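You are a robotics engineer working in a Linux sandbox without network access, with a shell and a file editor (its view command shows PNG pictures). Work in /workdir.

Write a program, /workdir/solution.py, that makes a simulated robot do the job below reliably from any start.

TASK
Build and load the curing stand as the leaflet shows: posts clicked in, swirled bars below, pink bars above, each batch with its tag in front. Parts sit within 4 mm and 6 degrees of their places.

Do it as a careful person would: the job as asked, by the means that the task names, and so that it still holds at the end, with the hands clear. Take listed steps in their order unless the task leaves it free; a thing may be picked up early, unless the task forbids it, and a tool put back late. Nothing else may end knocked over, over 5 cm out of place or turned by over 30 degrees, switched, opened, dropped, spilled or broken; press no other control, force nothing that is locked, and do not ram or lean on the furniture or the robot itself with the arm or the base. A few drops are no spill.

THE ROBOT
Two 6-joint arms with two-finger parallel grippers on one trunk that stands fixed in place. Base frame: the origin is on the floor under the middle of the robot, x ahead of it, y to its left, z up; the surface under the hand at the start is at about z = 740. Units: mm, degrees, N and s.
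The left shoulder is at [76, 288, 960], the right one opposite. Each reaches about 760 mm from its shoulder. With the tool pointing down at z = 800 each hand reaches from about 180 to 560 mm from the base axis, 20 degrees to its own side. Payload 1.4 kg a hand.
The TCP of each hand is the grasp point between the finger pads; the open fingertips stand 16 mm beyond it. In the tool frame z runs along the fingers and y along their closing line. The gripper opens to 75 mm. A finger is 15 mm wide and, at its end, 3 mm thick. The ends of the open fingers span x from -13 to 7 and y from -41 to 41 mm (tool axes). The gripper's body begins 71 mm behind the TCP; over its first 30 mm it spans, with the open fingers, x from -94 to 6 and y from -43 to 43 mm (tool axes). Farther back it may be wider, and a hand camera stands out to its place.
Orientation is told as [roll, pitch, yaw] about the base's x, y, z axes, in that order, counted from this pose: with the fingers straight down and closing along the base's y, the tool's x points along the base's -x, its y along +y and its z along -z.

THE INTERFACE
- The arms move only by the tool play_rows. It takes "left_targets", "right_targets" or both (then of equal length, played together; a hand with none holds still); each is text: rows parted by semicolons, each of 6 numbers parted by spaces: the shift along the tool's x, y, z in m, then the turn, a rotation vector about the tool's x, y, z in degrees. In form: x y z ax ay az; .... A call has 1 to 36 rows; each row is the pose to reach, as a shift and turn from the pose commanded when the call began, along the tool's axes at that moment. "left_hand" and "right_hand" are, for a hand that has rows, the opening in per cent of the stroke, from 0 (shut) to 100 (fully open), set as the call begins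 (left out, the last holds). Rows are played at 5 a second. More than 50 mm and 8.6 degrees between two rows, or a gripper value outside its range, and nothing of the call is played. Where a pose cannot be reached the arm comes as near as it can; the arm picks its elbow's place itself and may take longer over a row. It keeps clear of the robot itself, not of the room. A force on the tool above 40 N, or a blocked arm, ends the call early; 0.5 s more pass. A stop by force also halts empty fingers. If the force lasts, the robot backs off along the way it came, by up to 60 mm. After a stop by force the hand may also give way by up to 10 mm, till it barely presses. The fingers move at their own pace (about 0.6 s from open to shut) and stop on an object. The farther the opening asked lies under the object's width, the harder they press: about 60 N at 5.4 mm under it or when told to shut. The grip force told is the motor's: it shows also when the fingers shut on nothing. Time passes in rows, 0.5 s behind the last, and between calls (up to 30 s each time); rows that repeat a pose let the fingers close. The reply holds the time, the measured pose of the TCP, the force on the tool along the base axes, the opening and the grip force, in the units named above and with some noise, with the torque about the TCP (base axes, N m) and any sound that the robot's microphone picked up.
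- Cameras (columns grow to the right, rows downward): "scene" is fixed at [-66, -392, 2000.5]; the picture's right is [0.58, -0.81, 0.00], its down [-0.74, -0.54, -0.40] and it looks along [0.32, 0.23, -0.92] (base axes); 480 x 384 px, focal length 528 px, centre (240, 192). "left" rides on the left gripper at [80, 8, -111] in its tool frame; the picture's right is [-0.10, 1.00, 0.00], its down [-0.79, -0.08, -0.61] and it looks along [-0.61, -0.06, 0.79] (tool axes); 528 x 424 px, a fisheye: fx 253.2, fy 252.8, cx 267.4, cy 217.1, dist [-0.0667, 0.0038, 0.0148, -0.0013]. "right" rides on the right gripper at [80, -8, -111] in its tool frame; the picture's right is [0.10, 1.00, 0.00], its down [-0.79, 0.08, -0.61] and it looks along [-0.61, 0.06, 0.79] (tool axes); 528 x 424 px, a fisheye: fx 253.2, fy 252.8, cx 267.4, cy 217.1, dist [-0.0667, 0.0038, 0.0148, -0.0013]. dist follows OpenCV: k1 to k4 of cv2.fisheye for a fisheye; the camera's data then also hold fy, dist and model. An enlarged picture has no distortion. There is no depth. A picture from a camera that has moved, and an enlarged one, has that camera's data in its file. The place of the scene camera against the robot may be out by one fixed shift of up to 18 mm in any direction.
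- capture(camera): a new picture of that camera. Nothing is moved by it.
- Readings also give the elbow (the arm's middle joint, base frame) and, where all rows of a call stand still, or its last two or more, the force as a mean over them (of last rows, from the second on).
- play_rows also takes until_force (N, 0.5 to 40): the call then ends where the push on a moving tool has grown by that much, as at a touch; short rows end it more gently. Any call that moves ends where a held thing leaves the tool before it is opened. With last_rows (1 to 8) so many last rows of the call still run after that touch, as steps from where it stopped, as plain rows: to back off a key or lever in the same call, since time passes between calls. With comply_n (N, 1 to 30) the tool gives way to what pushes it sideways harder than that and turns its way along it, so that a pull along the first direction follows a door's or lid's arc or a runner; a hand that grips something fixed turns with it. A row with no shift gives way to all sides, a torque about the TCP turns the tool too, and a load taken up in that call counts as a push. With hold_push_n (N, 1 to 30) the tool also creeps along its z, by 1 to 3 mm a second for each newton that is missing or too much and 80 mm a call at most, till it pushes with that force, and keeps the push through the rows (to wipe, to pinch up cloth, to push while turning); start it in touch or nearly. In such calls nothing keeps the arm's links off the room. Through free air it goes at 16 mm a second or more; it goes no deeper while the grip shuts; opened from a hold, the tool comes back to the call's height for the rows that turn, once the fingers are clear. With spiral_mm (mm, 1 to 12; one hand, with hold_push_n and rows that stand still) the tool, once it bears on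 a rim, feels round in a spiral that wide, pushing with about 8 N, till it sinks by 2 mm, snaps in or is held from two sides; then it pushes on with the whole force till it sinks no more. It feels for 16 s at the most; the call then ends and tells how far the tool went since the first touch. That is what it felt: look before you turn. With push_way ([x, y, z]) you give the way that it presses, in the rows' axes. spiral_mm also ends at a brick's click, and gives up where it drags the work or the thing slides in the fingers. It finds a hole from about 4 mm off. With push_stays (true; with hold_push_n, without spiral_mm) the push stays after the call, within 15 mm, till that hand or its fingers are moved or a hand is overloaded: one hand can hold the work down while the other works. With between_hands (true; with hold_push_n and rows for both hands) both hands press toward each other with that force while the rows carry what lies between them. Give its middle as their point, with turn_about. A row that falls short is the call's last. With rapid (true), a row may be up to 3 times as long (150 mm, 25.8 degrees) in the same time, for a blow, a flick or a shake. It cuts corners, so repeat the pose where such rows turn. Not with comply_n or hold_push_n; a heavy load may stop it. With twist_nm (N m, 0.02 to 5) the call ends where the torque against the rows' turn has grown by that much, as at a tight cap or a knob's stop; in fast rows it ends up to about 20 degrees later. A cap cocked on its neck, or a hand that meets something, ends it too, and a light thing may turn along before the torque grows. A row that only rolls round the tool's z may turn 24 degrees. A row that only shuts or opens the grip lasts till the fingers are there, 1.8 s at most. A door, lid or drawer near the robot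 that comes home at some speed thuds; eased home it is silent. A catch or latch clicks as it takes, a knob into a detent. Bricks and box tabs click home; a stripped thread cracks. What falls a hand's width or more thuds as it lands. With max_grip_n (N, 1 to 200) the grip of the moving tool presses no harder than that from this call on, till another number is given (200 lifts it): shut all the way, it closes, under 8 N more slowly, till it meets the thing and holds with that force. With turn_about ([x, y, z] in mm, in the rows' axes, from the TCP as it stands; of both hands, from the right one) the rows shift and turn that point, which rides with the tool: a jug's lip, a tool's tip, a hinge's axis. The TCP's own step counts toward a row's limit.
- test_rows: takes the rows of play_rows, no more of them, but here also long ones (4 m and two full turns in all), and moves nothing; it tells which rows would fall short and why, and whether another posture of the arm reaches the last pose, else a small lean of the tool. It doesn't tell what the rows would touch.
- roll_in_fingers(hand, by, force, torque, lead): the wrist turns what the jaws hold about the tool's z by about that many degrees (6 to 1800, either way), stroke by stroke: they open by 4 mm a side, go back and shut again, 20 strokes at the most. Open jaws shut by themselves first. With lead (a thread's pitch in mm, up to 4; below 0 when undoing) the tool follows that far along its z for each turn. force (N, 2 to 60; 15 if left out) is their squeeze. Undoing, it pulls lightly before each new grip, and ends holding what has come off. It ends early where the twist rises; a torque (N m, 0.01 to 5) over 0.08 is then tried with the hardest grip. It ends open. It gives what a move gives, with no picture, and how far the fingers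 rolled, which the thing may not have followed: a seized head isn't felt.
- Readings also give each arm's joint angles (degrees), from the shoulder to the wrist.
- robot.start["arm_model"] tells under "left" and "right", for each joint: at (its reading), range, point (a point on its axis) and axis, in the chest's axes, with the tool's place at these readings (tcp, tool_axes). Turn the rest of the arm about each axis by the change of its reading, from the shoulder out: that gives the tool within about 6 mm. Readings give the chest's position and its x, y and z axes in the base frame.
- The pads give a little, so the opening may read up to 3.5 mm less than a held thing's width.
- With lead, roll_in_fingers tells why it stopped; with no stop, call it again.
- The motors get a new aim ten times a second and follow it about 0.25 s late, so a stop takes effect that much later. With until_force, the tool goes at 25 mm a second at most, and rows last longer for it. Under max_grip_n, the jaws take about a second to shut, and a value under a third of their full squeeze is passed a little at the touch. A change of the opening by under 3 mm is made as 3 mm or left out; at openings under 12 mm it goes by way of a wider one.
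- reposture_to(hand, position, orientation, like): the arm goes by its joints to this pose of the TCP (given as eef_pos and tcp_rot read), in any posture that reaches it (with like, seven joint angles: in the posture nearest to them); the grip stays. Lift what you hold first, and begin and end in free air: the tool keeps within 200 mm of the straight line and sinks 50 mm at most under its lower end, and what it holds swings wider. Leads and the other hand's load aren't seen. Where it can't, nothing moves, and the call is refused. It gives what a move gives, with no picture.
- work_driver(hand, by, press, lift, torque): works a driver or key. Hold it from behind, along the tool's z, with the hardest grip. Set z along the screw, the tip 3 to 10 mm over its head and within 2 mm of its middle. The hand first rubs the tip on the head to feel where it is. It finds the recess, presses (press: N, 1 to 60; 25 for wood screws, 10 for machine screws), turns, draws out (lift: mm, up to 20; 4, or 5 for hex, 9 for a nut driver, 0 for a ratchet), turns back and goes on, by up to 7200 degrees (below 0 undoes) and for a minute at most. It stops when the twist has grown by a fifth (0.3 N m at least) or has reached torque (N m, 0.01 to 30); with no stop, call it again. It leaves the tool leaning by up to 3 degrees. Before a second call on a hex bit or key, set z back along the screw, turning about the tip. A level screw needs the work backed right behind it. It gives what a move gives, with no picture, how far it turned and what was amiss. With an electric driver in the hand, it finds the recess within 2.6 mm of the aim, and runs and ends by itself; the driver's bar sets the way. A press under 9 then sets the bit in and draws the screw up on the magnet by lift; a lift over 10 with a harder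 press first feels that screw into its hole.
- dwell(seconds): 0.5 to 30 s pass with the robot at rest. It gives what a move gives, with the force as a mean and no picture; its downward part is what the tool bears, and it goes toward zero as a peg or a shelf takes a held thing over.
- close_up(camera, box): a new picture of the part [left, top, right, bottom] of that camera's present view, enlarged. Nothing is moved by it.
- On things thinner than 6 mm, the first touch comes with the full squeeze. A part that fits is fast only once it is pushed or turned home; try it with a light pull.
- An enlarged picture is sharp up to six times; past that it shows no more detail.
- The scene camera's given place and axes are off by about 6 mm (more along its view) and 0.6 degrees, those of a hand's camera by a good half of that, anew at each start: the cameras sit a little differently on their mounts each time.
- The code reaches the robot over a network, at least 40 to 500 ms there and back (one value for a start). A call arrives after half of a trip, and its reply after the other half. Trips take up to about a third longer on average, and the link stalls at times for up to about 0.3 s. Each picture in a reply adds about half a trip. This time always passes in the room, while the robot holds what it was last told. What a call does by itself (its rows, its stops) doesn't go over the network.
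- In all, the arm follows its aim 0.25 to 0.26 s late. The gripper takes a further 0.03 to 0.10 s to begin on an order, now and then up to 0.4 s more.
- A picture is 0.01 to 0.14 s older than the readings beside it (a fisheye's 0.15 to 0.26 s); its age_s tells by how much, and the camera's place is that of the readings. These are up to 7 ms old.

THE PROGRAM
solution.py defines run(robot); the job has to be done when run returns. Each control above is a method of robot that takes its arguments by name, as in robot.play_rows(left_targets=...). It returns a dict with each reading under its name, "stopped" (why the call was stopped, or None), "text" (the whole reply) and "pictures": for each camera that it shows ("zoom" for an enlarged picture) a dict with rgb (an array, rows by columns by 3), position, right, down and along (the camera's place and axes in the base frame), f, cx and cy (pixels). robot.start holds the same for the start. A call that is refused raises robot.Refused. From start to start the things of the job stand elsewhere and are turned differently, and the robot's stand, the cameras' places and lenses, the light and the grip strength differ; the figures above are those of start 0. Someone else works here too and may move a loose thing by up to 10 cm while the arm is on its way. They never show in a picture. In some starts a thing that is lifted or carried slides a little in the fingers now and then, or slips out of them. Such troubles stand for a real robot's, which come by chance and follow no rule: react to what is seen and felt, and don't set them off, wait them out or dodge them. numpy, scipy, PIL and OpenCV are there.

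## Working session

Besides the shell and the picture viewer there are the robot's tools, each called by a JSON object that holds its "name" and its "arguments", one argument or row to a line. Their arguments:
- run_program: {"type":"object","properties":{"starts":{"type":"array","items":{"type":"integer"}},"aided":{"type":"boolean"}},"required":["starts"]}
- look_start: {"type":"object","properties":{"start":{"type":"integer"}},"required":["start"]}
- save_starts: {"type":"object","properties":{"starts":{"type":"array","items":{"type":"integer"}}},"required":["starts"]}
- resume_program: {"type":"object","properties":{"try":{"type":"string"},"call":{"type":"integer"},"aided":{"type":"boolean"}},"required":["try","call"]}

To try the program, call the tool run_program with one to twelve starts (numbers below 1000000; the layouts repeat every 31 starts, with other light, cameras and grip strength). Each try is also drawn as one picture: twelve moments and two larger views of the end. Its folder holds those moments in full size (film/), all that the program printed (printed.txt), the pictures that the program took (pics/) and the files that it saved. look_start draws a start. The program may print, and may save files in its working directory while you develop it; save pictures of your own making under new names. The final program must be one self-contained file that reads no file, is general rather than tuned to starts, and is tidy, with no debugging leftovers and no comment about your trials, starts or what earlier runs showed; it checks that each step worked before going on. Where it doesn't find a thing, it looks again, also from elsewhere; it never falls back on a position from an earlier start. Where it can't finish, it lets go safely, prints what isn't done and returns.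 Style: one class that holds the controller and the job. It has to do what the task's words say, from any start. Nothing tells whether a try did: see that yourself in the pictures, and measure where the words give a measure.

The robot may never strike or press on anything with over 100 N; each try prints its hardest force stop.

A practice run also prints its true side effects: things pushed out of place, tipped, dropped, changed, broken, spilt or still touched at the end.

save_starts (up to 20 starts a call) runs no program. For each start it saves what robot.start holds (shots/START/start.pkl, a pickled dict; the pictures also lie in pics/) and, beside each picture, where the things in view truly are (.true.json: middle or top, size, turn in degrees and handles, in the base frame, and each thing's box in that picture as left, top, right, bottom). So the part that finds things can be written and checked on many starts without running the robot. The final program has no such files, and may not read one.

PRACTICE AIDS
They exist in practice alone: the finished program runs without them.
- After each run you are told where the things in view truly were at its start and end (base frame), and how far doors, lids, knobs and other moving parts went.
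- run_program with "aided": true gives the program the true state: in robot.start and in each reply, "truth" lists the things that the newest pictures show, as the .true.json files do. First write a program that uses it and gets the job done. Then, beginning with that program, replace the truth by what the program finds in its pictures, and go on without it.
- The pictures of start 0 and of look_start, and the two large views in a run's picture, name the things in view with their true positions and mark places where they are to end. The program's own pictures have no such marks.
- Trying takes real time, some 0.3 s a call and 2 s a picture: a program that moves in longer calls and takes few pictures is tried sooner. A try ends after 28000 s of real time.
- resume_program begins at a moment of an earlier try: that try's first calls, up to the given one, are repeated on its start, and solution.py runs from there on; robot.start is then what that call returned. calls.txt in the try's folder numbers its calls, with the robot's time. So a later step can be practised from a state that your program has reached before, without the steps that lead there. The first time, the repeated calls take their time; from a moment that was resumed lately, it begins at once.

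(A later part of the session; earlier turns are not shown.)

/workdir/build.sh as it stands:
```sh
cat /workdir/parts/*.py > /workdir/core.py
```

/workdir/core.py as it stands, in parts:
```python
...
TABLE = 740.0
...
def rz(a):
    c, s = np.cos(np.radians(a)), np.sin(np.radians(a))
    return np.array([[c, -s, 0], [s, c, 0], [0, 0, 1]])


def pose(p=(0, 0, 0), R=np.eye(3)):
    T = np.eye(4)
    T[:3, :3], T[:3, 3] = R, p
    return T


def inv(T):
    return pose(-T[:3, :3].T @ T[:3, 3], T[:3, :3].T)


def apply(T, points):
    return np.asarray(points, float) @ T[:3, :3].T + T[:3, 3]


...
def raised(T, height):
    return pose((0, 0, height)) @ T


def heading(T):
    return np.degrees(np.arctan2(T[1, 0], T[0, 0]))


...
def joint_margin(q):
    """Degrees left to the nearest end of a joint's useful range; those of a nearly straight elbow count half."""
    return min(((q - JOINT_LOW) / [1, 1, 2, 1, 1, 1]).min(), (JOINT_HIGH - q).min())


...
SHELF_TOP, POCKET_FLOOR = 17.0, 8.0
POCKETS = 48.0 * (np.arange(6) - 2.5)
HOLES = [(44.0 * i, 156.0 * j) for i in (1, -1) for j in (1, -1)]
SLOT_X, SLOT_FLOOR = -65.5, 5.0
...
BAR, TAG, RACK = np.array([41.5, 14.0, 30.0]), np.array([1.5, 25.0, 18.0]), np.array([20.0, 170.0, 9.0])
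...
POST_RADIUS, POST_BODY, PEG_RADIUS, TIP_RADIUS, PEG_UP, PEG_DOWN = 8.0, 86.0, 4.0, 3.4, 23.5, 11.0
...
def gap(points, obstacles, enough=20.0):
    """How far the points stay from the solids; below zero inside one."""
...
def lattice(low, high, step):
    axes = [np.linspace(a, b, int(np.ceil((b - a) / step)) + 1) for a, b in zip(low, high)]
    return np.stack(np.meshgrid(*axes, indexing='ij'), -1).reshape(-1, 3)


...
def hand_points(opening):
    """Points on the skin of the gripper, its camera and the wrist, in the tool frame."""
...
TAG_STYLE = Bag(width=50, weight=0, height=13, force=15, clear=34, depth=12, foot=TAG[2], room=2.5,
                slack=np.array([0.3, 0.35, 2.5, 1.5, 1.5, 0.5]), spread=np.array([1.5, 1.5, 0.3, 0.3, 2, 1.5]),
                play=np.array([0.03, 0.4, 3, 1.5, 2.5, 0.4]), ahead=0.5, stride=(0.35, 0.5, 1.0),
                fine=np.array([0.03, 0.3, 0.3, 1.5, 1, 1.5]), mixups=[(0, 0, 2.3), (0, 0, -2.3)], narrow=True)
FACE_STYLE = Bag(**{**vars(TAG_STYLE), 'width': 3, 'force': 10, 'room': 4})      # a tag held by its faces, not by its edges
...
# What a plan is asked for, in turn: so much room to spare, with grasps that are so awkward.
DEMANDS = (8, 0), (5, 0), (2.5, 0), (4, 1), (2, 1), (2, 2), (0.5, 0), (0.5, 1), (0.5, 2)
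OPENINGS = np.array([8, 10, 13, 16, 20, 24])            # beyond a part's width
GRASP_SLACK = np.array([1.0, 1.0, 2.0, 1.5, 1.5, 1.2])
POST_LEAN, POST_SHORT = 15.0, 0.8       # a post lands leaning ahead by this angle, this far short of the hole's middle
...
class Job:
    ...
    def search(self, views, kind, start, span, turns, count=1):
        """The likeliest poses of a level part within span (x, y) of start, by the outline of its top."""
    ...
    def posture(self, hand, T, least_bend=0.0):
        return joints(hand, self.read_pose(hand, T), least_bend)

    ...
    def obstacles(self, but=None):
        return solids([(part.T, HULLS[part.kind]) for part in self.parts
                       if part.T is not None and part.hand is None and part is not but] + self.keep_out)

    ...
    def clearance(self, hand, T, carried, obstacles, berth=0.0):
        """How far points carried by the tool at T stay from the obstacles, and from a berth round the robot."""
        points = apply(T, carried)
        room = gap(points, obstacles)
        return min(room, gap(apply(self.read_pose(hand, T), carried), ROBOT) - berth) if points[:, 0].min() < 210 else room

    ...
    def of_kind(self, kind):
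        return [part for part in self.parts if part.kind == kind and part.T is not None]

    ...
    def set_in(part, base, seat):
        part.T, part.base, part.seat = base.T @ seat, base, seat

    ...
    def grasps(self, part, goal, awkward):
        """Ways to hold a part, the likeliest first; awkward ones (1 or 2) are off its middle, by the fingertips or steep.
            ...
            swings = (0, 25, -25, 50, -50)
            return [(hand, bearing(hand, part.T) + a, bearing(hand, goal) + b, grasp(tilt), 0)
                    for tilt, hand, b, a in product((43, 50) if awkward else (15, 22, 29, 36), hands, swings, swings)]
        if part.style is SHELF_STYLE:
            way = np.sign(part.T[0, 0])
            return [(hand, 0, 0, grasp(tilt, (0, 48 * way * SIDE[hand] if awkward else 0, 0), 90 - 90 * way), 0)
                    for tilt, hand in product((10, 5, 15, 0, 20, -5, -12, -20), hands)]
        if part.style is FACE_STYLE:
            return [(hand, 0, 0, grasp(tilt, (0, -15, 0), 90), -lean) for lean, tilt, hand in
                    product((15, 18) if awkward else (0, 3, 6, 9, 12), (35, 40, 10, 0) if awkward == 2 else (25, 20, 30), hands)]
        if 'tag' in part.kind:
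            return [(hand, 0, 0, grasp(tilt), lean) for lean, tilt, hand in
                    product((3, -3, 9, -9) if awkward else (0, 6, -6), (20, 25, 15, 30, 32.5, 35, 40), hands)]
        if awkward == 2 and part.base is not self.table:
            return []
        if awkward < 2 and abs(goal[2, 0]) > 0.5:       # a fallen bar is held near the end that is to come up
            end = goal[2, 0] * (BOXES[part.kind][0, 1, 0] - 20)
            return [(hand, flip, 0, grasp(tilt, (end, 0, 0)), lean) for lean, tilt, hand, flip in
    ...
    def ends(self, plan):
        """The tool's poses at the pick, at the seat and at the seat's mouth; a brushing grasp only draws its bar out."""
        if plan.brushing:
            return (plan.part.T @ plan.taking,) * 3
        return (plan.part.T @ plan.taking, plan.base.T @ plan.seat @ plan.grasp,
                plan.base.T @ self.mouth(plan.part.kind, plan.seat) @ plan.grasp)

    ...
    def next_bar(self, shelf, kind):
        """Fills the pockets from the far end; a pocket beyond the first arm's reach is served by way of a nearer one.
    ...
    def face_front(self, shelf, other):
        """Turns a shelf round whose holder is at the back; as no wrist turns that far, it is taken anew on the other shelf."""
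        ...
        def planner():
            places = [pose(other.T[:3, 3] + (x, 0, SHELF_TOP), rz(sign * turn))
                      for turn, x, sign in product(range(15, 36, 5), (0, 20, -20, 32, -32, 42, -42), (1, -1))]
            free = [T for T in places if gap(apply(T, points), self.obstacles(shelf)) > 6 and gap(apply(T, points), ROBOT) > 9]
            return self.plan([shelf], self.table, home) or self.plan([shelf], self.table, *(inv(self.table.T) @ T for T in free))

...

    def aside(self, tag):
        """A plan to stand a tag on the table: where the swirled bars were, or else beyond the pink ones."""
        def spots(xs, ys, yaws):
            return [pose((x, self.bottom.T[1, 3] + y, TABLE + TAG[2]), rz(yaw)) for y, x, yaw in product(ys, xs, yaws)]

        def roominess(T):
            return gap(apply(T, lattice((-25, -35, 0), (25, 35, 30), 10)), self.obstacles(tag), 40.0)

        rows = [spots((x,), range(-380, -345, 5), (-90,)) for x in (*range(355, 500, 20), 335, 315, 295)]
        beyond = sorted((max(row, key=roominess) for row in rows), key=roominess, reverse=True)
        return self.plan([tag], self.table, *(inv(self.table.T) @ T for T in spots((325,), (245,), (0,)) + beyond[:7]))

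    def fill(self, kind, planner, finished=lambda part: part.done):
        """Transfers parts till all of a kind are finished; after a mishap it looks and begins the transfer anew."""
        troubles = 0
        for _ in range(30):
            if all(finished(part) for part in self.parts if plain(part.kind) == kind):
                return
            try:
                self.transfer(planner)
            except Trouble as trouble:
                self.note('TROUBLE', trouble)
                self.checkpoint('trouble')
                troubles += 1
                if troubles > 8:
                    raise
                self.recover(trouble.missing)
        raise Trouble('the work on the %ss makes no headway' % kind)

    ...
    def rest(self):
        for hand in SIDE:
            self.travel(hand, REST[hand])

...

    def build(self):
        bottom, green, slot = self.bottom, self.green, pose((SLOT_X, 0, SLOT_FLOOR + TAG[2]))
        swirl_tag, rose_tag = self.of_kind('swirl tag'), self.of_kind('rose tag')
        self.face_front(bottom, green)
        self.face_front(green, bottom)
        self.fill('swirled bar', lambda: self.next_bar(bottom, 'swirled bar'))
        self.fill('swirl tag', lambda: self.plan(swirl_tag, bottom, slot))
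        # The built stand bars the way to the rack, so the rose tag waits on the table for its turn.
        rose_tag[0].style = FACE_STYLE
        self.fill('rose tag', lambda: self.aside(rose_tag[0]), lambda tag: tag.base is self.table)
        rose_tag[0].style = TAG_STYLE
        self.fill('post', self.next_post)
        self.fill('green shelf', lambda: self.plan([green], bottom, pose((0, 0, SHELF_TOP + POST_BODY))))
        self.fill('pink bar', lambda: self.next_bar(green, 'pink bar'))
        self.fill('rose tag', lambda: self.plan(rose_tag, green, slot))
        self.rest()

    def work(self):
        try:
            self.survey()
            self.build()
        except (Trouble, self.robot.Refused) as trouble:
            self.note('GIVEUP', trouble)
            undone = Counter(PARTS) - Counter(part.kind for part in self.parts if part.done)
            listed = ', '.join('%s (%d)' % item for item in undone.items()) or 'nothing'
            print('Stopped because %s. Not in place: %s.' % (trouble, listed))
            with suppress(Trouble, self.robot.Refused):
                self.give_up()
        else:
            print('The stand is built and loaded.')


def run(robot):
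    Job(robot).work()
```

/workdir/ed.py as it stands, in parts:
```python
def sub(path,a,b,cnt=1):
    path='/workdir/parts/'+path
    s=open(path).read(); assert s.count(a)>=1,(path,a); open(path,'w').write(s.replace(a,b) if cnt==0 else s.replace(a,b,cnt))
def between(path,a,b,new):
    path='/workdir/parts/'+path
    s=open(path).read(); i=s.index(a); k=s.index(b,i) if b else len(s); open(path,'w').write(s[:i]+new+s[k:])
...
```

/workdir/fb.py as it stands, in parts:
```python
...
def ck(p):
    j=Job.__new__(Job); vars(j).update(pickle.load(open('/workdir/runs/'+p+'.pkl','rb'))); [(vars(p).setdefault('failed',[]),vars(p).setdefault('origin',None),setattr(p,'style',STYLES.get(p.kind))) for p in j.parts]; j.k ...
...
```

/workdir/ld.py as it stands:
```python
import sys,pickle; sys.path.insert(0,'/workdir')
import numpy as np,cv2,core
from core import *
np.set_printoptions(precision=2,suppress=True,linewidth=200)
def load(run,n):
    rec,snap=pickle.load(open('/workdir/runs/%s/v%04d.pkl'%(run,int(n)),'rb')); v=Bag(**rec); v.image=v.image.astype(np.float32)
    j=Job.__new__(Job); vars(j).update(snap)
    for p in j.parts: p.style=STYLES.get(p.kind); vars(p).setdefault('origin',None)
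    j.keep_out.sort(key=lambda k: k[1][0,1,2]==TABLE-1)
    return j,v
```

```bash
cd /workdir && cat > t201c.py <<'E'
from fb import *
j=ck('066_start201/ck0947_rose_tag'); tag=j.of_kind('rose tag')[0]; slot=pose((SLOT_X,0,SLOT_FLOOR+TAG[2]))
print(tag.T[:3,3],heading(tag.T),(j.green.T@slot)[:3,3],heading(j.green.T))
others=j.obstacles(tag)
for hand,turn,et,grasp,lean in j.grasps(tag,j.green.T@slot,0):
    if lean: continue
    plan=Bag(hand=hand,part=tag,base=j.green,seat=slot,turn=np.eye(4),grasp=grasp,taking=grasp,spare=5,others=others,brushing=False,opening=66)
    pick,place,entry=j.ends(plan)
    print(hand,'tilt %.0f'%np.degrees(np.arcsin(grasp[0,2])),'margins',np.array([joint_margin(j.posture(hand,T)) for T in (pick,raised(pick,34),place,entry)]),'q',j.posture(hand,raised(pick,34)).round(),j.posture(hand,place).round(),
      'room',np.array([j.clearance(hand,T,hand_points(o),others) for T,o in ((pick,66),(place,58))]))
E
python3 t201c.py
```

```text
[326.46 150.34 758.22] -0.23003183468320787 [412.91 -89.58 865.92] -2.64380170215911
left tilt 20 margins [29.33 31.77  3.63  0.74] q [-28.  13. 133.  23.   9.  29.] [-46.  60.  37.  75.  13.  45.] room [12.52  6.35]
right tilt 20 margins [12.6  10.83 32.89 31.98] q [ 65.  60.  52.  56. -18. -61.] [ 36.  25.  96.  41. -12. -34.] room [-3.22  6.35]
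left tilt 25 margins [24.65 27.07 10.49  8.89] q [-30.  10. 138.  17.  12.  30.] [-47.  53.  51.  65.  17.  45.] room [2.77 5.92]
right tilt 25 margins [15.35 13.81 35.67 34.79] q [ 67.  57.  58.  51. -23. -61.] [ 38.  21. 101.  35. -15. -34.] room [-11.4    5.92]
left tilt 15 margins [34.17 36.6  -8.12 -8.12] q [-27.  16. 128.  29.   6.  29.] [-45.  71.  14.  90.   9.  44.] room [20.    3.68]
right tilt 15 margins [ 9.33  7.22 29.99 29.05] q [ 64.  63.  44.  62. -13. -60.] [ 35.  28.  90.  47.  -9. -33.] room [3.99 3.68]
left tilt 30 margins [20.14 22.49 15.36 14.14] q [-32.   8. 143.  11.  15.  31.] [-49.  48.  61.  56.  21.  45.] room [-5.5   5.59]
right tilt 30 margins [17.72 16.36 38.35 37.49] q [ 68.  55.  63.  46. -27. -62.] [ 39.  18. 107.  28. -18. -34.] room [-19.06   5.59]
left tilt 33 margins [17.95 20.25 17.45 16.33] q [-33.   7. 145.   7.  17.  31.] [-49.  46.  65.  53.  23.  45.] room [-8.6   5.46]
right tilt 33 margins [18.79 17.52 39.65 38.81] q [ 69.  54.  65.  43. -30. -62.] [ 40.  17. 109.  25. -20. -34.] room [-22.97   5.46]
left tilt 35 margins [15.82 18.05 19.38 18.35] q [-34.   6. 147.   4.  18.  31.] [-50.  44.  69.  49.  25.  45.] room [-11.35   5.36]
right tilt 35 margins [19.79 18.6  40.93 40.1 ] q [ 70.  53.  67.  41. -32. -62.] [ 40.  16. 112.  22. -22. -34.] room [-28.06   5.36]
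left tilt 40 margins [11.74 13.75 22.87 21.98] q [-35.   5. 151.  -3.  22.  31.] [-51.  41.  76.  41.  29.  44.] room [-15.76   5.23]
right tilt 40 margins [21.61 20.59 43.42 42.62] q [ 72.  52.  71.  37. -37. -63.] [ 42.  14. 117.  15. -25. -34.] room [-33.43   5.23]
```

```bash
cd /workdir && cat > tj5.py <<'E'
import glob,re
import numpy as np
from collections import defaultdict
np.set_printoptions(precision=1,suppress=True)
lay=defaultdict(list)
for f in sorted(glob.glob('runs/0[5-6]*/log.txt')):
    cur=None; s=re.search(r'start(\d+)',f)
    if not s or int(f[5:8])<51: continue
    s=int(s[1])
    for l in open(f):
        m=re.match(r'(\d+) \d+ plan (.*?) \d+ (\w+) turn .*? tilt (\S+) lean (\S+) at (\[.*?\]) open (\d+) spare (\S+) \[.*?\] J3 (\S+)',l)
        if m:
            cur=dict(s=s,n=int(m[1]),t='%s t%.0f l%s s%s J%.0f'%(m[3][0],float(m[4]),m[5],m[8],float(m[9])),fol=[],lands=0,off=np.zeros(6),k=0) if m[2]=='swirl tag' else None
            if cur: lay[s%31].append(cur)
        if not cur: continue
        m=re.match(r'(\d+) \d+ follow \w+ tag \d+ \[(.*?)\] (\S+)',l)
        if m: cur['fol'].append(np.array(m[2].split(),float))
        m=re.match(r'(\d+) \d+ grip .*? \[(.*?)\] (\S+)',l)
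        if m and cur['k']==0: cur['off']+=np.array(m[2].split(),float)
        m=re.match(r'(\d+) \d+ close \[(.*?)\] \[.*?\] (\S+)',l)
        if m and cur['k']==0: cur['off']+=np.array(m[2].split(),float); cur['k']=1
        if re.match(r'\d+ \d+ in \[',l): cur['lands']+=1
        m=re.match(r'(\d+) \d+ result',l)
        if m: cur['calls']=int(m[1])-cur['n']; cur=None
for k in sorted(lay):
    for c in lay[k]:
        if c['k']: print(k,c['s'],c['t'],'fol',np.sum(c['fol'],0)[[0,4,5]],len(c['fol']),'off',c['off'][[2,4]],c.get('calls'),c['lands'])
E
python3 tj5.py
```

```text
0 155 l t25 l-6 s8 J58 fol [ 0.5  0.9 -1.7] 1 off [-1.5  5.5] 123 8
0 186 r t20 l-3 s2 J43 fol [-1.9  2.  -1.1] 5 off [-2.  11.8] 216 6
1 156 l t20 l-6 s8 J66 fol [-0.4  0.5 -0.5] 1 off [-0.8  1. ] 43 1
1 187 l t20 l-6 s8 J67 fol [ 0.1  2.  -0.6] 2 off [-1.7  1.6] 170 6
2 157 l t20 l-6 s8 J78 fol [-0.4  1.5 -1. ] 2 off [-1.9 -0.3] 70 3
2 188 l t20 l-6 s8 J77 fol [-1.2  1.4 -2. ] 3 off [-0.2  0.5] 38 2
3 158 l t20 l-6 s8 J47 fol [-0.3  2.2 -1.2] 4 off [ 1.6 -2. ] 43 1
3 158 l t25 l-6 s8 J57 fol [-0.3  2.9 -1.3] 4 off [-0.4  1. ] 55 2
3 189 l t25 l-6 s8 J56 fol [ 1.1  3.1 -3. ] 3 off [-1.3  6.3] 80 1
4 159 l t20 l-6 s8 J81 fol [-0.2  1.5  0.2] 2 off [-2.2  1.8] 45 2
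4 190 l t20 l-6 s8 J81 fol [-1.1 -0.8 -2.9] 2 off [-0.9  0. ] 34 1
5 160 l t20 l-6 s8 J64 fol [-0.1  0.7 -1.5] 3 off [-0.5  0.4] 50 1
5 191 l t20 l-6 s8 J64 fol [-1.6 -0.1 -2.7] 3 off [-3.2  0.5] 36 1
6 161 l t20 l-6 s8 J73 fol [-0.3  0.6 -0.5] 1 off [0.7 0.8] 33 1
6 192 l t20 l-6 s8 J74 fol [-0.4  0.3  0.1] 1 off [-2.5  1.2] 26 1
7 162 l t20 l-6 s8 J60 fol [-1.   1.6  0.3] 3 off [-1.4 -0.5] 46 1
10 134 l t20 l-6 s8 J70 fol [-0.3  0.2 -1.7] 3 off [0.1 0.7] 54 1
10 165 l t20 l-6 s8 J70 fol [-0.5  1.1 -1.4] 2 off [-2.2  1.1] 42 2
11 166 l t20 l-6 s8 J80 fol [-0.  2. -1.] 2 off [-0.6  0.5] 67 3
12 136 l t20 l-6 s8 J72 fol [19.2  8.5 -0.3] 3 off [-0.8 -0.1] 40 1
12 167 l t20 l-6 s8 J72 fol [ 0.2  0.5 -0.3] 1 off [-0.2  0.7] 34 1
13 168 l t20 l-6 s8 J80 fol [-0.4  1.2 -0.5] 2 off [-1.2  1.6] 39 1
14 169 l t20 l-6 s8 J72 fol [-0.1  0.6 -0.6] 1 off [-1.9  2.6] 46 3
15 139 l t32 l-6 s8 J48 fol [-0.2  2.1  1. ] 2 off [  0.9 -17.4] 260 29
15 201 l t35 l-6 s0.50 J35 fol [-5.  -3.6  2. ] 5 off [1.2 4. ] 237 7
16 171 l t20 l-6 s8 J83 fol [-0.1  1.6  0.1] 2 off [-0.5  3.4] 31 1
17 172 l t20 l-6 s8 J65 fol [ 0.   0.4 -0.6] 1 off [1.3 0.7] 73 2
18 142 l t20 l-6 s8 J58 fol [ 0.   1.1 -0.6] 3 off [-1.2 -0.5] 48 1
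18 173 l t20 l-6 s8 J57 fol [-0.2  0.6 -0.6] 2 off [-1.9  0.1] 33 1
19 174 l t25 l-6 s2.50 J39 fol [-0.2  0.5 -0.4] 1 off [-1.7  3.2] 86 3
20 20 l t20 l-6 s8 J75 fol [ 0.   2.7 -2.1] 3 off [-1.6  3.4] 42 1
20 20 l t20 l-6 s8 J75 fol [-0.   2.5 -1.9] 3 off [-2.7  3. ] 45 2
20 51 l t20 l-6 s8 J75 fol [-0.8  1.4 -3.9] 4 off [-1.2  2.1] 61 2
20 82 l t20 l-6 s8 J75 fol [-0.3  1.3 -0.3] 2 off [-2.6  3.9] 67 2
21 21 l t20 l-6 s8 J77 fol [-0.2  0.5 -0.6] 1 off [-0.   0.2] 62 1
22 22 l t20 l-6 s8 J77 fol [-0.3  1.5 -1. ] 2 off [-0.8  3.2] 63 3
22 22 l t20 l-6 s8 J78 fol [-0.4  1.6 -0.7] 2 off [-0.8  2.5] 30 1
22 53 l t20 l-6 s8 J78 fol [-0.1  1.6 -0.9] 2 off [-6.3  4.3] 85 3
23 23 l t20 l-6 s8 J65 fol [-0.1  1.4 -1.4] 2 off [-0.  -0.5] 28 1
24 24 l t20 l-6 s8 J83 fol [-0.1  1.9 -0.4] 3 off [-1.6  1.3] 74 3
25 25 l t20 l-6 s8 J69 fol [-1.3 -0.5 -1.7] 2 off [-1.   0.6] 44 1
26 26 l t20 l-6 s8 J74 fol [-0.1  1.9 -1.7] 3 off [-0.3  0.4] 31 1
27 27 l t20 l-6 s8 J62 fol [-0.6  2.5 -0.6] 3 off [-2.8  2.1] 60 3
28 28 l t20 l-6 s8 J68 fol [-0.3  0.8 -0.7] 2 off [ 1.3 -0.2] 57 1
29 29 l t20 l-6 s8 J74 fol [-0.2  0.5  0. ] 1 off [-0.9  2.9] 35 1
29 29 l t20 l-6 s8 J74 fol [-0.4  0.6 -0.1] 1 off [-1.7  1.6] 36 1
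30 30 l t20 l-6 s8 J83 fol [-0.3  1.2 -0.9] 2 off [-1.5  1.2] 76 2
```

```bash
cd /workdir && cat dry5.py; echo ----; cat dryck.py; echo ----; cat tas.py; echo ---; cat ed.py; cat whole.py; cat mkres.sh; ls shots | wc -l
```

```text
from dry import *
n=int(sys.argv[1]); L=layout(n); L['bars']=[b for b in L['bars'] if b[0]=='pink bar']; j=Dry(L); t=j.of_kind('rose tag')[0]; t.style=FACE_STYLE
print(t.T[:3,3],heading(t.T),[ (b.T[:2,3].round(),round(heading(b.T))) for b in j.of_kind('pink bar')])
seen=set()
old=j.suits
def suits(plan,spare):
    r=old(plan,spare); hand,style=plan.hand,plan.part.style
    pick, place = plan.part.T @ plan.taking, plan.base.T @ plan.seat @ plan.grasp
    key=(tuple(pick[:3,2].round(2)),)
    if key not in seen and plan.opening==19 and hand=='right':
        seen.add(key)
        print(pick[:3,2],'margins',np.array([joint_margin(j.posture(hand,T)) for T in (pick,raised(pick,34),place)]),'clear',np.array([j.clearance(hand,T,hand_points(o),plan.others) for T,o in ((pick,19),(place,11))]),'self',gap(apply(pick,hand_points(19)),solids([(t.T,BOXES[t.kind])])).round(1),place[:3,3],r)
    return r
j.suits=suits; j.aside(t)
----
"""planner dry run from the first checkpoint of real runs"""
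import glob,sys,time
from fb import *
def go(run):
    f=sorted(glob.glob('/workdir/runs/%s/ck*_swirled_bar.pkl'%run))[0]; j=ck(f[14:-4]); out=[]; last=[]
    for p in j.parts: p.style=STYLES.get(p.kind); vars(p).setdefault('origin',None)
    j.note=lambda *w: last.append(w)
    def transfer(planner):
        pl=planner()
        if pl is None: out.append('NONE'); raise KeyError
        w=last[-1]; lee=w[17]
        out.append('%s%s%s t%.0f l%d o%d s%g %.0f/%.0f J%.0f'%(pl.part.kind[0].upper() if 'tag' in pl.part.kind else pl.part.kind[:2],'' ,pl.hand[0],w[8],w[10],w[14],w[16],lee[0],lee[1],w[19]) if w[16]<8 or w[19]<45 or min(lee)<5.5 or len(sys.argv)==2 else '.')
        j.set_in(pl.part,pl.base,pl.seat); pl.part.done=pl.base is not j.table
    j.transfer=transfer; j.rest=lambda:None; t=time.time()
    try: j.build()
    except KeyError: pass
    print(run[4:],int(run.split('start')[1])%31,'(%.0fs)'%(time.time()-t),' | '.join(out).replace('. | ','.'),flush=True)
for r in sys.argv[1:]: go(r)
----
from fb import *
import glob,sys,time
seen=set()
for d in sorted(glob.glob('runs/061_start*')+glob.glob('runs/058_start*')+glob.glob('runs/051_start*')+glob.glob('runs/049_start*')+glob.glob('runs/045_start*'),reverse=True):
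    lay=int(d.split('start')[1])%31
    f=sorted(glob.glob(d+'/ck*rose_tag.pkl'))
    if not f or lay in seen: continue
    seen.add(lay)
    j=ck(f[0][5:-4]); j.note=lambda *a:None
    tag=j.of_kind('rose tag')[0]; tag.style=FACE_STYLE
    t=time.time(); p=j.aside(tag); t=time.time()-t
    if p is None: print(lay,d,'NONE',t); continue
    tool=j.ends(p)[1]; T=p.base.T@p.seat
    eye=(tool@j.mount[p.hand])[:3,3]
    g=[min(gap(np.linspace(apply(T,(0,y,z)),eye,30),j.neighbours(tag),30.) for y in (-20,20)) for z in (-16,0)]
    print(lay,d[5:],p.hand,T[:2,3]-(0,j.bottom.T[1,3]),round(heading(T)),'by %.0f'%j.bottom.T[1,3],'spare',p.spare,'sight',np.round(g),'room %.0f'%gap(apply(T,lattice((-25, -35, 0), (25, 35, 30), 10)),j.neighbours(tag),40.),'%.1fs'%t)
---
def sub(path,a,b,cnt=1):
    path='/workdir/parts/'+path
    s=open(path).read(); assert s.count(a)>=1,(path,a); open(path,'w').write(s.replace(a,b) if cnt==0 else s.replace(a,b,cnt))
def between(path,a,b,new):
    path='/workdir/parts/'+path
    s=open(path).read(); i=s.index(a); k=s.index(b,i) if b else len(s); open(path,'w').write(s[:i]+new+s[k:])
A,B,C,D,E,F='a_geometry.py b_models.py c_seeing.py d_moving.py e_job.py f_job.py'.split()
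import sys; sys.path.insert(0,'/workdir')
from dev import *
def run(robot):
    j=Dev(robot); guarded(j,j.work)
#!/bin/sh
# mkres.sh CKPATH 'python statement using j' : writes a resume wrapper as solution.py
cat > solution.py <<EOF
import sys; sys.path.insert(0,'/workdir')
from dev import *
def run(robot):
    j=Dev.restore(robot,'/workdir/runs/$1.pkl')
    def go():
        $2
    guarded(j,go)
EOF
10
```

```bash
cd /workdir && sed -n 345,477p parts/c_seeing.py; cat parts/e_job.py | sed -n 1,150p
```

```text
            match = self.agree(view, bars[:3], {}, 0.55)
        gain = self.cov @ match.rows.T @ np.linalg.inv(match.before)
        expected = self.true_pose(hand, view.read)
        self.state += gain @ match.step
        self.cov -= gain @ (match.before - match.after) @ gain.T
        for mark in self.marks + [self.table]:
            k = self.mark_states(mark)
            if mark.T is not None:
                mark.T, self.state[k] = nudged(mark.T, self.state[k]), 0
        self.carry_along()
        view.tool = nudged(view.read, offset(view.read, expected) + match.step[:6])
        view.support = {mark.kind: share for mark, share in zip(match.marks, match.support)}

    def carry_along(self):
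        for part in self.parts[len(self.marks):]:
            if part.base is not None and part.T is not None:
                part.T = part.base.T @ part.seat

    def agree(self, view, marks, guesses, least):
        """Aligns the view with those of the parts that it bears out; a part that is no landmark counts as roughly known."""
        while True:
            G, noise = self.error_rows(view.hand, view.read), [0.15, 0.15, 0.15, 0.06, 0.06, 0.06]
            for mark in marks:
                if mark.number < len(self.marks):
                    G, noise = np.r_[G, np.eye(len(self.state))[self.mark_states(mark)]], noise + [0.05] * 3 + [0.02] * 3
                else:
                    rows = riding(mark.T[:3, 3] - self.table.T[:3, 3]) @ np.eye(len(self.state))[self.mark_states(self.table)]
                    G, noise = np.r_[G, rows], noise + [2, 2, 0.2, 0.1, 0.1, 1]
            before = G @ self.cov @ G.T + np.diag(np.square(noise))
            step, after, support = self.align(view, marks, guesses, before)
            if min(support, default=1) >= least:
                return Bag(marks=marks, support=support, rows=G, step=step, before=before, after=after)
            marks = [mark for mark, share in zip(marks, support) if share >= least]

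    def align(self, view, marks, guesses, before):
        """The steps of the tool and the landmarks that best explain a view, their covariance and support."""
        expected, prior = self.error_rows(view.hand, view.read) @ self.state, np.linalg.inv(before)
        step = np.concatenate([np.zeros(6)] + [offset(m.T, guesses.get(m.kind, m.T)) for m in marks])
        for k, reach in enumerate((9, 7, 5) + REACHES[1:] if guesses else REACHES):
            view.tool = nudged(view.read, expected + step[:6])
            poses = [nudged(mark.T, step[6 * i + 6:6 * i + 12]) for i, mark in enumerate(marks)]
            if k in (0, 1, 3):
                shown = [self.showing(view, mark, T) for mark, T in zip(marks, poses)]
            used = [i for i, rows in enumerate(shown) if len(rows) >= 25]
            if not used:
                return 0 * step, before, [0.0] * len(marks)
            scans = [self.scan(view, shown[i], poses[i], reach) for i in used]
            steps, own = map(np.concatenate, zip(*scans))
            owner = np.repeat(used, [len(shown[i]) for i in used])
            arms = np.array([T[:3, 3] - view.tool[:3, 3] for T in poses])[owner]
            J = np.hstack([-own - np.c_[0 * arms, np.radians(np.cross(arms, own[:, :3]))]]
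                          + [own * (owner == i)[:, None] for i in range(len(marks))])
            if reach == REACHES[0]:
                step = step + consensus(steps, J, before)
            else:
                change, after = improvement(steps, J, prior, step)
                step = step + change
        return step, after, [borne_out(steps)[owner == i].mean() if i in used else 0.0 for i in range(len(marks))]

    def colours(self, views, T, points):
        """The colours, from all views that show them, of points given in the frame T."""
        points = apply(T, points)
        return np.concatenate([sample(v.image, pixels_of(v, points)[None])[0][self.clear_sight(v, points, False)]
                               for v in views])

    def find_shelves(self, view):
        """Poses for the shelves that a view shows well, told apart by their end blocks."""
        guesses = {}
        ends = [(x, y, SHELF_TOP) for x in range(-24, 25, 8) for y in (-158, -150, 150, 158)]
        for T in self.search([view], 'green shelf', pose((380, 0, TABLE)), (220, 260), np.arange(-21, 22, 3), 14):
            T, support = self.fit([view], self.green, T, [4, 4, 5, 2, 2, 1.5])
            dots = self.colours([view], T, ends)
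            for kind, fits in (('green shelf', dots[:, 1] > dots[:, 0] + 12), ('bottom shelf', wooden(dots))):
                if len(dots) < 7 or support < 0.45 or fits.mean() < 0.75:
                    continue
                score = support * len(self.showing(view, self.green, T)) ** 0.5
                if score > guesses.get(kind, (0, None))[0]:
                    guesses[kind] = score, T
        return {kind: T for kind, (_, T) in guesses.items()}

    def holder_side(self, view, shelf):
        """Below zero where a view shows a shelf's tag holder as its pose has it, above zero where it shows it opposite."""
        walls = (lattice((x, -28, SHELF_TOP), (x, 28, SHELF_TOP), 4) for x in (-70, 70))
        near, far = (wooden(self.colours([view], shelf.T, wall)) for wall in walls)
        return (far.sum() + 1) / (len(far) + 2) - (near.sum() + 1) / (len(near) + 2)

    def adopt(self, view, guesses):
        """Registers a view from guessed poses; a landmark that is new or far from its place starts afresh."""
        for mark in self.marks:
            if mark.kind in guesses:
                T, G = guesses[mark.kind], self.error_rows(view.hand, view.read)[:3]
                allowed = 8 + 4 * np.sqrt(np.trace(G @ self.cov @ G.T))
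                if mark.T is None or np.linalg.norm(offset(mark.T, T)[:2]) > allowed:
                    mark.T = pose((*T[:2, 3], TABLE + (RACK[2] if mark is self.rack else 0)), rz(heading(T)))
                    self.doubt(mark, 50 * LYING, afresh=True)
        self.register(view, guesses, 0.6)

    def find_rack(self, view):
        start = pose((*apply(self.bottom.T, (120, 0, 0))[:2], TABLE + RACK[2]))
        trials = self.search([view], 'rack', start, (70, 120), np.arange(-15, 16, 2), 4)
        T, support = max((self.fit([view], self.rack, T, 9 * LYING) for T in trials), key=lambda fit: fit[1])
        return {'rack': T} if support > 0.5 else {}

    def occupied(self, points, but=None):
        """Whether one of the points lies in a known part."""
        return any(inside(points, part.T, BOXES[part.kind]).any() for part in self.parts
                   if part is not but and part.T is not None and part.hand is None)

    def borne_singly(self, views, part, T):
        """The share of a part's outline that the views bear out, where each may be a little off in its own way."""
        shares = [self.fit([view], part, T, (0.7, 0.7, 0.3, 0.1, 0.1, 0.3))[1] for view in views]
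        return np.average(shares, weights=[len(self.showing(view, part, T)) + 1e-6 for view in views])

    def candidates(self, views, kind, start, span, spread):
        """(support, kind, pose) of what is shaped like a bar or a tag near start and is no known part, best first."""
        half, posture, found = BOXES[kind][0, 1], kind[:-len(plain(kind))], []
        core, face = (half - 8).clip(0), (half - (6, 5, 0)).clip(0)
        body, top = lattice(-core, core, 12), lattice(face * [-1, -1, 1], face, 6)

        def looks_like(T):
            """Each view has a vote, since glare may bleach a bar's top in one of them."""
            votes = [soap_kind(self.colours([view], T, top)) for view in views] if 'bar' in kind else [kind]
            return max(filter(None, votes), key=votes.count, default=None)

        for T in self.search(views, kind, start, span, np.arange(-90, 90, 6), 100):
            if not self.occupied(apply(T, body)) and looks_like(T):
                part = Bag(kind=posture + looks_like(T), stripes=None, hand=None)
                T, support = self.fit(views, part, T, spread)
                if support > 0.55 and sunk(kind, T) > 3:
                    T, support = self.fit(views, part, raised(T, sunk(kind, T)), np.multiply(spread, 0.6))
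                if support > 0.55 and sunk(kind, T) < 4 and not self.occupied(T[None, :3, 3]) and looks_like(T):
                    found.append((self.borne_singly(views, part, T), posture + looks_like(T), T))
        return sorted((item for item in found if item[0] > PROOF[plain(item[1])] + 0.05), key=lambda item: -item[0])
    # ------------------------------------------------------------ finding the parts

    def look_from(self, hand, place, yaw=0.0, tilt=0.0, opening=None):
        """A view from a place, or from the nearest one toward the resting place that the arm reaches."""
        T = pose(place, tool_turn(yaw, tilt))
        for _ in range(40):
            if self.reaches(hand, T, 8):
                break
            T = nudged(T, np.r_[8 * unit((REST[hand][:3, 3] - T[:3, 3]) * [1, 1, 0]), 0, 0, 0])
        self.travel(hand, T, opening)
        return self.capture(hand)

    def survey_shelves(self, hand):
        """Finds the shelves as if their holders were in front, and says of each how much it looks otherwise."""
        first = self.view_from(hand, self.robot.start['pictures'][hand])
        first.opening = self.robot.start[hand + '_opening']
        middle = 0.0 if self.bottom.T is None else self.bottom.T[1, 3]
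        for x, y in ((340, 50), (320, -70), (320, 160), (400, 50), (270, 50)):
            view = self.look_from(hand, (x, middle + y * SIDE[hand], 985), opening=75)
            if self.calibrate([first, view]) > 0.7:
                self.adopt(view, self.find_shelves(view))
                if view.support.get('bottom shelf', 0) > 0.7 and self.green.T is not None:
                    return np.array([self.holder_side(view, shelf) for shelf in (self.bottom, self.green)])
        raise Trouble('the shelves were not found')

    def survey_rack(self, hand):
        for x, y in ((45, 70), (20, 0), (60, 130)):
            view = self.look_from(hand, (*apply(self.bottom.T, (x, y * SIDE[hand], 0))[:2], 915), tilt=22)
            self.register(view, least=0.7)
            if 'bottom shelf' not in view.support:
                self.adopt(view, self.find_shelves(view))
            if view.support.get('bottom shelf', 0) >= 0.7:
                if self.rack.T is None and (guess := self.find_rack(view)):
                    self.adopt(view, guess)
                if self.rack.T is not None:
                    return view
        raise Trouble('the rack was not found')

    def survey_bars(self, kind, hand):
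        """Looks along the table on the hand's side, and further afield while bars are missing."""
        bars, views = [part for part in self.parts if plain(part.kind) == kind and not part.done], []
        for bar in bars:
            bar.T = bar.stripes = None
        for y, xs in ((215, (70, -60, -180)), (310, (-150, -30, 70)), (120, (100, -30, -160))):
            for x in xs:
                place = self.bottom.T[:2, 3] + (x, y * SIDE[hand])
                views.append(self.look_from(hand, (*place, 915 if y > 200 else 960), -80 * SIDE[hand], opening=75))
                self.register(views[-1])
            for wanted in [kind] + ['flat ' + kind] * (len(views) > 3):
                start = pose((410, self.bottom.T[1, 3] + (y + 35) * SIDE[hand], TABLE + STYLES[wanted].foot))
                core, spread = BOXES[wanted][0, 1] - 3, 2.5 * LYING * [1, 1, 1, 1, 1, 5]
                for support, seen, T in self.candidates(views, wanted, start, (270, 150), spread) if bars else ():
                    if bars and seen == wanted and not self.occupied(apply(T, lattice(-core, core, 12))):
                        self.note('bar', wanted, support, T[:2, 3], heading(T))
                        self.rename(bars[-1], wanted)
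                        self.set_at(bars.pop(), self.table, T)
            if not bars:
                return
        raise Trouble('a %s was not found' % kind, bars[0])

    def views_round(self, hand, place, distance):
        """Views toward a place and round it, from farther off or leaning where there is no room or reach above it."""
        bearing = np.degrees(np.arctan2(*(place - shoulder(hand))[1::-1]))
        for x, y, turn in ((0, 0, 0), (0, 70, -45), (0, -70, 45), (70, 0, 0), (-70, 0, 0)):
            tools = (pose(place + (x, y, 0), tool_turn(bearing + turn, tilt)) @ pose((0, 0, -distance - more))
                     for more, tilt in product((0, 40, 80), (0, -10, 10, -20, 20, 30, 40, 50)))
            tool = next((T for T in tools if self.reaches(hand, T)
                         and self.clearance(hand, T, hand_points(75), self.obstacles()) > 18), None)
            if tool is not None:
                self.travel(hand, tool, None if self.held(hand) else 75)
                yield self.look(hand)

    def refind_mark(self, mark, hand):
        """Looks for a shelf or the rack that has been moved or has fallen."""
        others = [other.T[:3, 3] for other in self.marks if other is not mark]
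        levels = [TABLE + (RACK[2] if mark is self.rack else 0)]
        if mark is self.green and mark.T[2, 3] > TABLE + POST_BODY:
            levels.append(TABLE + SHELF_TOP + POST_BODY)
        for view in self.views_round(hand, mark.T[:3, 3], 235):
            so_far = view.support.get(mark.kind, 0)
            if so_far < 0.92:
                starts = [pose((*mark.T[:2, 3], z), rz(heading(mark.T))) for z in levels]
                trials = [T for start in starts
                          for T in self.search([view], mark.kind, start, (200, 140), np.arange(-45, 46, 3), 14)]
                fits = [(*self.fit([view], mark, T, [4, 4, 3, 1.5, 1.5, 1.5]), T[2, 3]) for T in trials
                        if np.linalg.norm(others - T[:3, 3], axis=1).min() > 70]
                T, support, z = max(fits, key=lambda fit: fit[1] * len(self.showing(view, mark, fit[0])) ** 0.5,
                                    default=(None, 0, 0))
                self.note('refind', mark.kind, support, None if T is None else offset(mark.T, T))
                if support > max(so_far + 0.07, 0.5):
                    mark.T = pose((*T[:2, 3], z), rz(heading(T)))
                    self.doubt(mark, 50 * LYING, afresh=True)
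                    self.carry_along()
                    self.register(view, {mark.kind: T})
            if view.support.get(mark.kind, 0) >= 0.75:
                return
        raise Trouble('the %s was not found again' % mark.kind)

    def refind_part(self, part, hand):
        """Looks for a part that has been moved or has fallen: where it was, on the table, on the shelves and propped up."""
        if part.base is self.rack and len(part.failed) < 2:
            return self.refind_mark(self.rack, hand)
        last, views, name, loose = part.T, [], plain(part.kind), (2.5, 2.5, 4, 6, 4, 2.5)
        home, seat = (part.base, part.seat) if part.base else part.origin
        part.T = part.stripes = None
        kinds = [posture + name for posture in POSTURES] if name in SOAPS else [name] * (name != 'post')
        grounds = [(kind, self.table, TABLE, (2.5, 2.5, 0.01, 0.01, 1, 2.5)) for kind in kinds]
        if name in SOAPS:
            grounds += [(kind, shelf, shelf.T[2, 3] + z, loose)
                        for shelf in (self.bottom, self.green) for kind, z in zip(kinds, (12, SHELF_TOP))]
            grounds += [(kind, self.table, TABLE + 9, (4, 4, 5, 10, 10, 4)) for kind in kinds]
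        for view in self.views_round(hand, np.r_[last[:2, 3], TABLE + part.style.foot], 160):
            views.append(view)
            if len(views) < 3:
                continue
            fits = [self.fit(views, part, raised(home.T @ seat, z), loose) for z in (0, 6)]
            found = [(support * (name == 'post' or sunk(part.kind, T) < 4), part.kind, home, T) for T, support in fits]
            for wanted, base, z, spread in grounds:
                if max(item[0] for item in found) < 0.9:
                    start = pose((*last[:2, 3], z + STYLES[wanted].foot), rz(heading(last)))
                    found += [(support - 0.06 * (z > TABLE), kind, base, T)
                              for support, kind, T in self.candidates(views, wanted, start, (150, 150), spread)
                              if kind == wanted and (base is self.table or over_shelf(base.T, T))]
            support, kind, base, T = max(found, key=lambda item: item[0])
            self.note('refound', kind, support, T[:3, 3], heading(T), [(f[1], round(float(f[0]), 2)) for f in found])
            if support > PROOF[name] + 0.05:
                self.rename(part, kind)
                return self.set_at(part, base, T)
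        if name not in SOAPS:
            raise Trouble('the %s was not found again' % name)
        self.survey_bars(name, 'left' if name == BATCH['left'] else 'right')

    @staticmethod
    def rename(part, kind):
        if kind != part.kind:
            part.kind, part.style, part.failed = kind, STYLES[kind], []

    def of_kind(self, kind):
        return [part for part in self.parts if part.kind == kind and part.T is not None]

    @staticmethod
    def set_in(part, base, seat):
        part.T, part.base, part.seat = base.T @ seat, base, seat

    def set_at(self, part, base, T):
        self.set_in(part, base, inv(base.T) @ T)

    def survey(self):
        backward, rack_views = 0, []
        self.rest()
```

```bash
cd /workdir && cp -r parts parts_bak15 && cat > e41.py <<'E'
from ed import *
sub(F,'''            return [(hand, 0, 0, grasp(tilt, (0, -15, 0), 90), -lean) for lean, tilt, hand in
''','''            end = np.sign(part.seat[1, 3])
            return [(hand, 0, 0, grasp(tilt, (0, 15 * end, 0), -90 * end), lean * end) for lean, tilt, hand in
''')
between(F,'    def aside(self, tag):','    def fill(self','''    def aside(self, tag):
        """A plan to take a tag by its faces and stand it on the table: where the swirled bars were, or beyond the pink ones."""
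        def spots(xs, ys, yaws):
            return [pose((x, self.bottom.T[1, 3] + y, TABLE + TAG[2]), rz(yaw)) for y, x, yaw in product(ys, xs, yaws)]

        def roominess(T):
            return gap(apply(T, lattice((-25, -35, 0), (25, 35, 30), 10)), self.obstacles(tag), 40.0)

        if tag.base is not self.rack:
            return None
        tag.style = FACE_STYLE
        rows = [spots((x,), range(-380, -345, 5), (-90,)) for x in (*range(355, 500, 20), 335, 315, 295)]
        beyond = sorted((max(row, key=roominess) for row in rows), key=roominess, reverse=True)
        return self.plan([tag], self.table, *(inv(self.table.T) @ T for T in spots((345, 325), (245,), (0,)) + beyond[:7]))

    def slotting(self, tag, shelf, demands=DEMANDS):
        """A plan to take a tag by its edges and put it in a shelf's holder."""
        tag.style = TAG_STYLE
        return self.plan([tag], shelf, pose((SLOT_X, 0, SLOT_FLOOR + TAG[2])), demands=demands)

''')
between(F,'    def build(self):','    def work(self)','''    def build(self):
        bottom, green, (swirl,), (rose,) = self.bottom, self.green, self.of_kind('swirl tag'), self.of_kind('rose tag')
        self.face_front(bottom, green)
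        self.face_front(green, bottom)
        self.fill('swirled bar', lambda: self.next_bar(bottom, 'swirled bar'))
        # A nearly straight arm is unsteady, so a far tag comes by way of the table.
        self.fill('swirl tag', lambda: self.slotting(swirl, bottom, EASY) or self.aside(swirl) or self.slotting(swirl, bottom))
        # The built stand bars the way to the rack, so the rose tag waits on the table for its turn.
        self.fill('rose tag', lambda: self.aside(rose), lambda tag: tag.base is self.table)
        self.fill('post', self.next_post)
        self.fill('green shelf', lambda: self.plan([green], bottom, pose((0, 0, SHELF_TOP + POST_BODY))))
        self.fill('pink bar', lambda: self.next_bar(green, 'pink bar'))
        self.fill('rose tag', lambda: self.slotting(rose, green))
        self.rest()

''')
sub(C,'''(0.5, 1), (0.5, 2)
''','''(0.5, 1), (0.5, 2)
EASY = (8, 0), (5, 0), (5, 1)
''')
E
python3 e41.py && sh build.sh && cat > dry6.py <<'E'
"""tags only, from the first swirl-tag checkpoint of the latest run of every layout"""
import glob,sys,time
from fb import *
def go(run):
    f=sorted(glob.glob('/workdir/runs/%s/ck*_swirl_tag.pkl'%run))[0]; j=ck(f[14:-4]); out=[]; last=[]
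    j.note=lambda *w: last.append(w)
    def transfer(planner):
        pl=planner()
        if pl is None: out.append('NONE'); raise KeyError
        w=last[-1]; T=pl.base.T@pl.seat
        out.append('%s%s t%.0f l%d s%g J%.0f/%.0f%s'%(pl.part.kind[0].upper(),pl.hand[0],w[8],w[10],w[16],w[19],j.posture(pl.hand,j.ends(pl)[2])[2],' @%.0f,%.0f'%(T[0,3],T[1,3]-j.bottom.T[1,3]) if pl.base is j.table else ''))
        j.set_in(pl.part,pl.base,pl.seat); pl.part.done=pl.base is not j.table
    fill=j.fill
    def quick(kind,planner,*a):
        if 'tag' in kind: return fill(kind,planner,*a)
        ps=j.of_kind(kind)
        if kind=='post':
            for p,(x,y) in zip(ps,HOLES): j.set_in(p,j.bottom,pose((x,y,SHELF_TOP)))
        if kind=='green shelf': j.set_in(j.green,j.bottom,pose((0,0,SHELF_TOP+POST_BODY)))
        if kind=='pink bar':
            for p,y in zip(ps,POCKETS): j.set_in(p,j.green,pose((0,y,POCKET_FLOOR+BAR[2])))
    j.transfer=transfer; j.fill=quick; j.rest=lambda:None; j.face_front=lambda *a:None; t=time.time()
    try: j.build()
    except KeyError: pass
    print(int(run.split('start')[1])%31,run,'(%.0fs)'%(time.time()-t),' | '.join(out),flush=True)
seen={}
for d in sorted(glob.glob('runs/0[456]*_start*')):
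    if glob.glob(d+'/ck*_swirl_tag.pkl') and int(d[5:8])>=44: seen[int(d.split('start')[1])%31]=d[5:]
runs=[seen[k] for k in sorted(seen)]+['058_start186','051_start139','058_start170']
if sys.argv[1] in '01': runs=runs[int(sys.argv[1])::2]
else: runs=sys.argv[1:]
for r in runs: go(r)
E
(python3 dry6.py 0 > v/d0.txt 2>&1 & python3 dry6.py 1 > v/d1.txt 2>&1; wait); sort -n v/d0.txt v/d1.txt
```

```text
0 058_start186 (1s) Sl t25 l-6 s8 J58/66 | Rr t25 l0 s5 J77/83 @345,245 | Rr t20 l0 s8 J62/113
0 058_start186 (1s) Sl t25 l-6 s8 J58/66 | Rr t25 l0 s5 J77/83 @345,245 | Rr t20 l0 s8 J62/113
1 058_start187 (1s) Sl t20 l-6 s8 J67/101 | Rr t30 l-3 s5 J42/147 @375,-370 | Rr t20 l0 s8 J119/68
2 061_start188 (1s) Sl t20 l-6 s8 J77/95 | Rr t30 l0 s5 J69/52 @345,245 | Rl t20 l0 s8 J135/83
3 064_start189 (1s) Sl t25 l-6 s8 J56/84 | Rr t30 l-6 s5 J40/52 @345,245 | Rl t20 l0 s8 J136/65
4 064_start190 (1s) Sl t20 l-6 s8 J81/118 | Rr t25 l0 s5 J46/146 @355,-370 | Rr t20 l0 s8 J123/57
5 064_start191 (1s) Sl t20 l-6 s8 J64/76 | Rr t25 l0 s5 J69/67 @345,245 | Rl t20 l0 s8 J130/63
6 064_start192 (1s) Sl t20 l-6 s8 J74/112 | Rr t25 l0 s5 J39/122 @455,-370 | Rr t20 l0 s8 J94/56
7 051_start162 (1s) Sl t20 l-6 s8 J60/78 | Rr t25 l0 s5 J72/69 @345,245 | Rl t20 l0 s8 J130/65
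9 049_start133 (1s) Sl t40 l-3 s5 J65/69 | Rr t25 l0 s5 J46/80 @345,245 | Rr t20 l0 s8 J59/100
10 058_start165 (1s) Sl t20 l-6 s8 J70/84 | Rr t25 l0 s5 J61/59 @345,245 | Rl t20 l0 s8 J132/71
11 058_start166 (1s) Sl t20 l-6 s8 J80/108 | Rr t25 l0 s5 J64/145 @355,-370 | Rr t20 l0 s8 J123/78
12 058_start167 (1s) Sl t20 l-6 s8 J72/82 | Rr t25 l0 s5 J59/58 @345,245 | Rl t20 l0 s8 J133/70
13 058_start168 (1s) Sl t20 l-6 s8 J80/112 | Rr t25 l0 s5 J48/148 @355,-370 | Rr t20 l0 s8 J124/62
14 058_start169 (1s) Sl t20 l-6 s8 J72/114 | Rr t30 l0 s5 J46/152 @355,-370 | Rr t20 l0 s8 J123/59
15 051_start139 (2s) Sl t25 l18 s2 J39/128 @345,245 | Sl t20 l0 s8 J129/58 | Rr t25 l0 s5 J52/73 @345,245 | Rl t30 l0 s8 J139/60
15 058_start170 (2s) Sl t25 l18 s2 J35/127 @345,245 | Sl t20 l0 s8 J129/56 | Rr t25 l0 s5 J51/72 @345,245 | Rl t30 l0 s8 J139/58
15 066_start201 (2s) Sl t25 l18 s2 J39/127 @345,245 | Sl t20 l0 s8 J129/57 | Rr t25 l0 s5 J51/72 @345,245 | Rl t30 l0 s8 J139/60
16 058_start171 (1s) Sl t20 l-6 s8 J83/114 | Rr t25 l0 s5 J60/148 @355,-370 | Rr t20 l0 s8 J125/64
17 058_start172 (1s) Sl t20 l-6 s8 J65/94 | Rr t25 l0 s5 J45/147 @355,-365 | Rr t20 l0 s8 J126/78
18 058_start173 (1s) Sl t20 l-6 s8 J57/76 | Rr t25 l0 s5 J71/64 @345,245 | Rl t20 l0 s8 J131/63
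19 058_start174 (2s) Sl t30 l9 s2.5 J39/129 @345,245 | Sl t20 l0 s8 J131/63 | Rr t25 l0 s5 J42/65 @345,245 | Rl t25 l0 s8 J135/56
20 064_start82 (1s) Sl t20 l-6 s8 J75/100 | Rr t25 l-6 s5 J45/146 @355,-370 | Rr t20 l0 s8 J124/72
21 061_start21 (1s) Sl t20 l-6 s8 J77/104 | Rr t25 l0 s5 J54/146 @355,-370 | Rr t20 l0 s8 J125/85
22 064_start53 (1s) Sl t20 l-6 s8 J78/109 | Rr t20 l0 s5 J61/128 @415,-370 | Rr t20 l0 s8 J110/79
23 061_start23 (1s) Sl t20 l-6 s8 J65/107 | Rr t25 l-12 s2.5 J38/138 @395,-370 | Rr t30 l0 s8 J110/58
24 061_start24 (1s) Sl t20 l-6 s8 J83/95 | Rr t30 l0 s5 J73/51 @345,245 | Rl t20 l0 s8 J135/83
25 064_start25 (1s) Sl t20 l-6 s8 J69/99 | Rr t30 l-3 s5 J40/142 @395,-370 | Rr t20 l0 s8 J114/72
26 061_start26 (1s) Sl t20 l-6 s8 J74/79 | Rr t25 l0 s5 J66/61 @345,245 | Rl t20 l0 s8 J131/66
27 061_start27 (1s) Sl t20 l-6 s8 J62/94 | Rr t30 l-3 s5 J41/151 @355,-365 | Rr t20 l0 s8 J125/73
28 061_start28 (1s) Sl t20 l-6 s8 J68/84 | Rr t25 l0 s5 J75/60 @345,245 | Rl t20 l0 s8 J132/72
29 064_start29 (1s) Sl t20 l-6 s8 J74/100 | Rr t30 l0 s5 J70/52 @325,245 | Rl t20 l0 s8 J141/89
30 061_start30 (1s) Sl t20 l-6 s8 J83/116 | Rr t25 l0 s5 J68/134 @415,-365 | Rr t20 l0 s8 J109/69
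```

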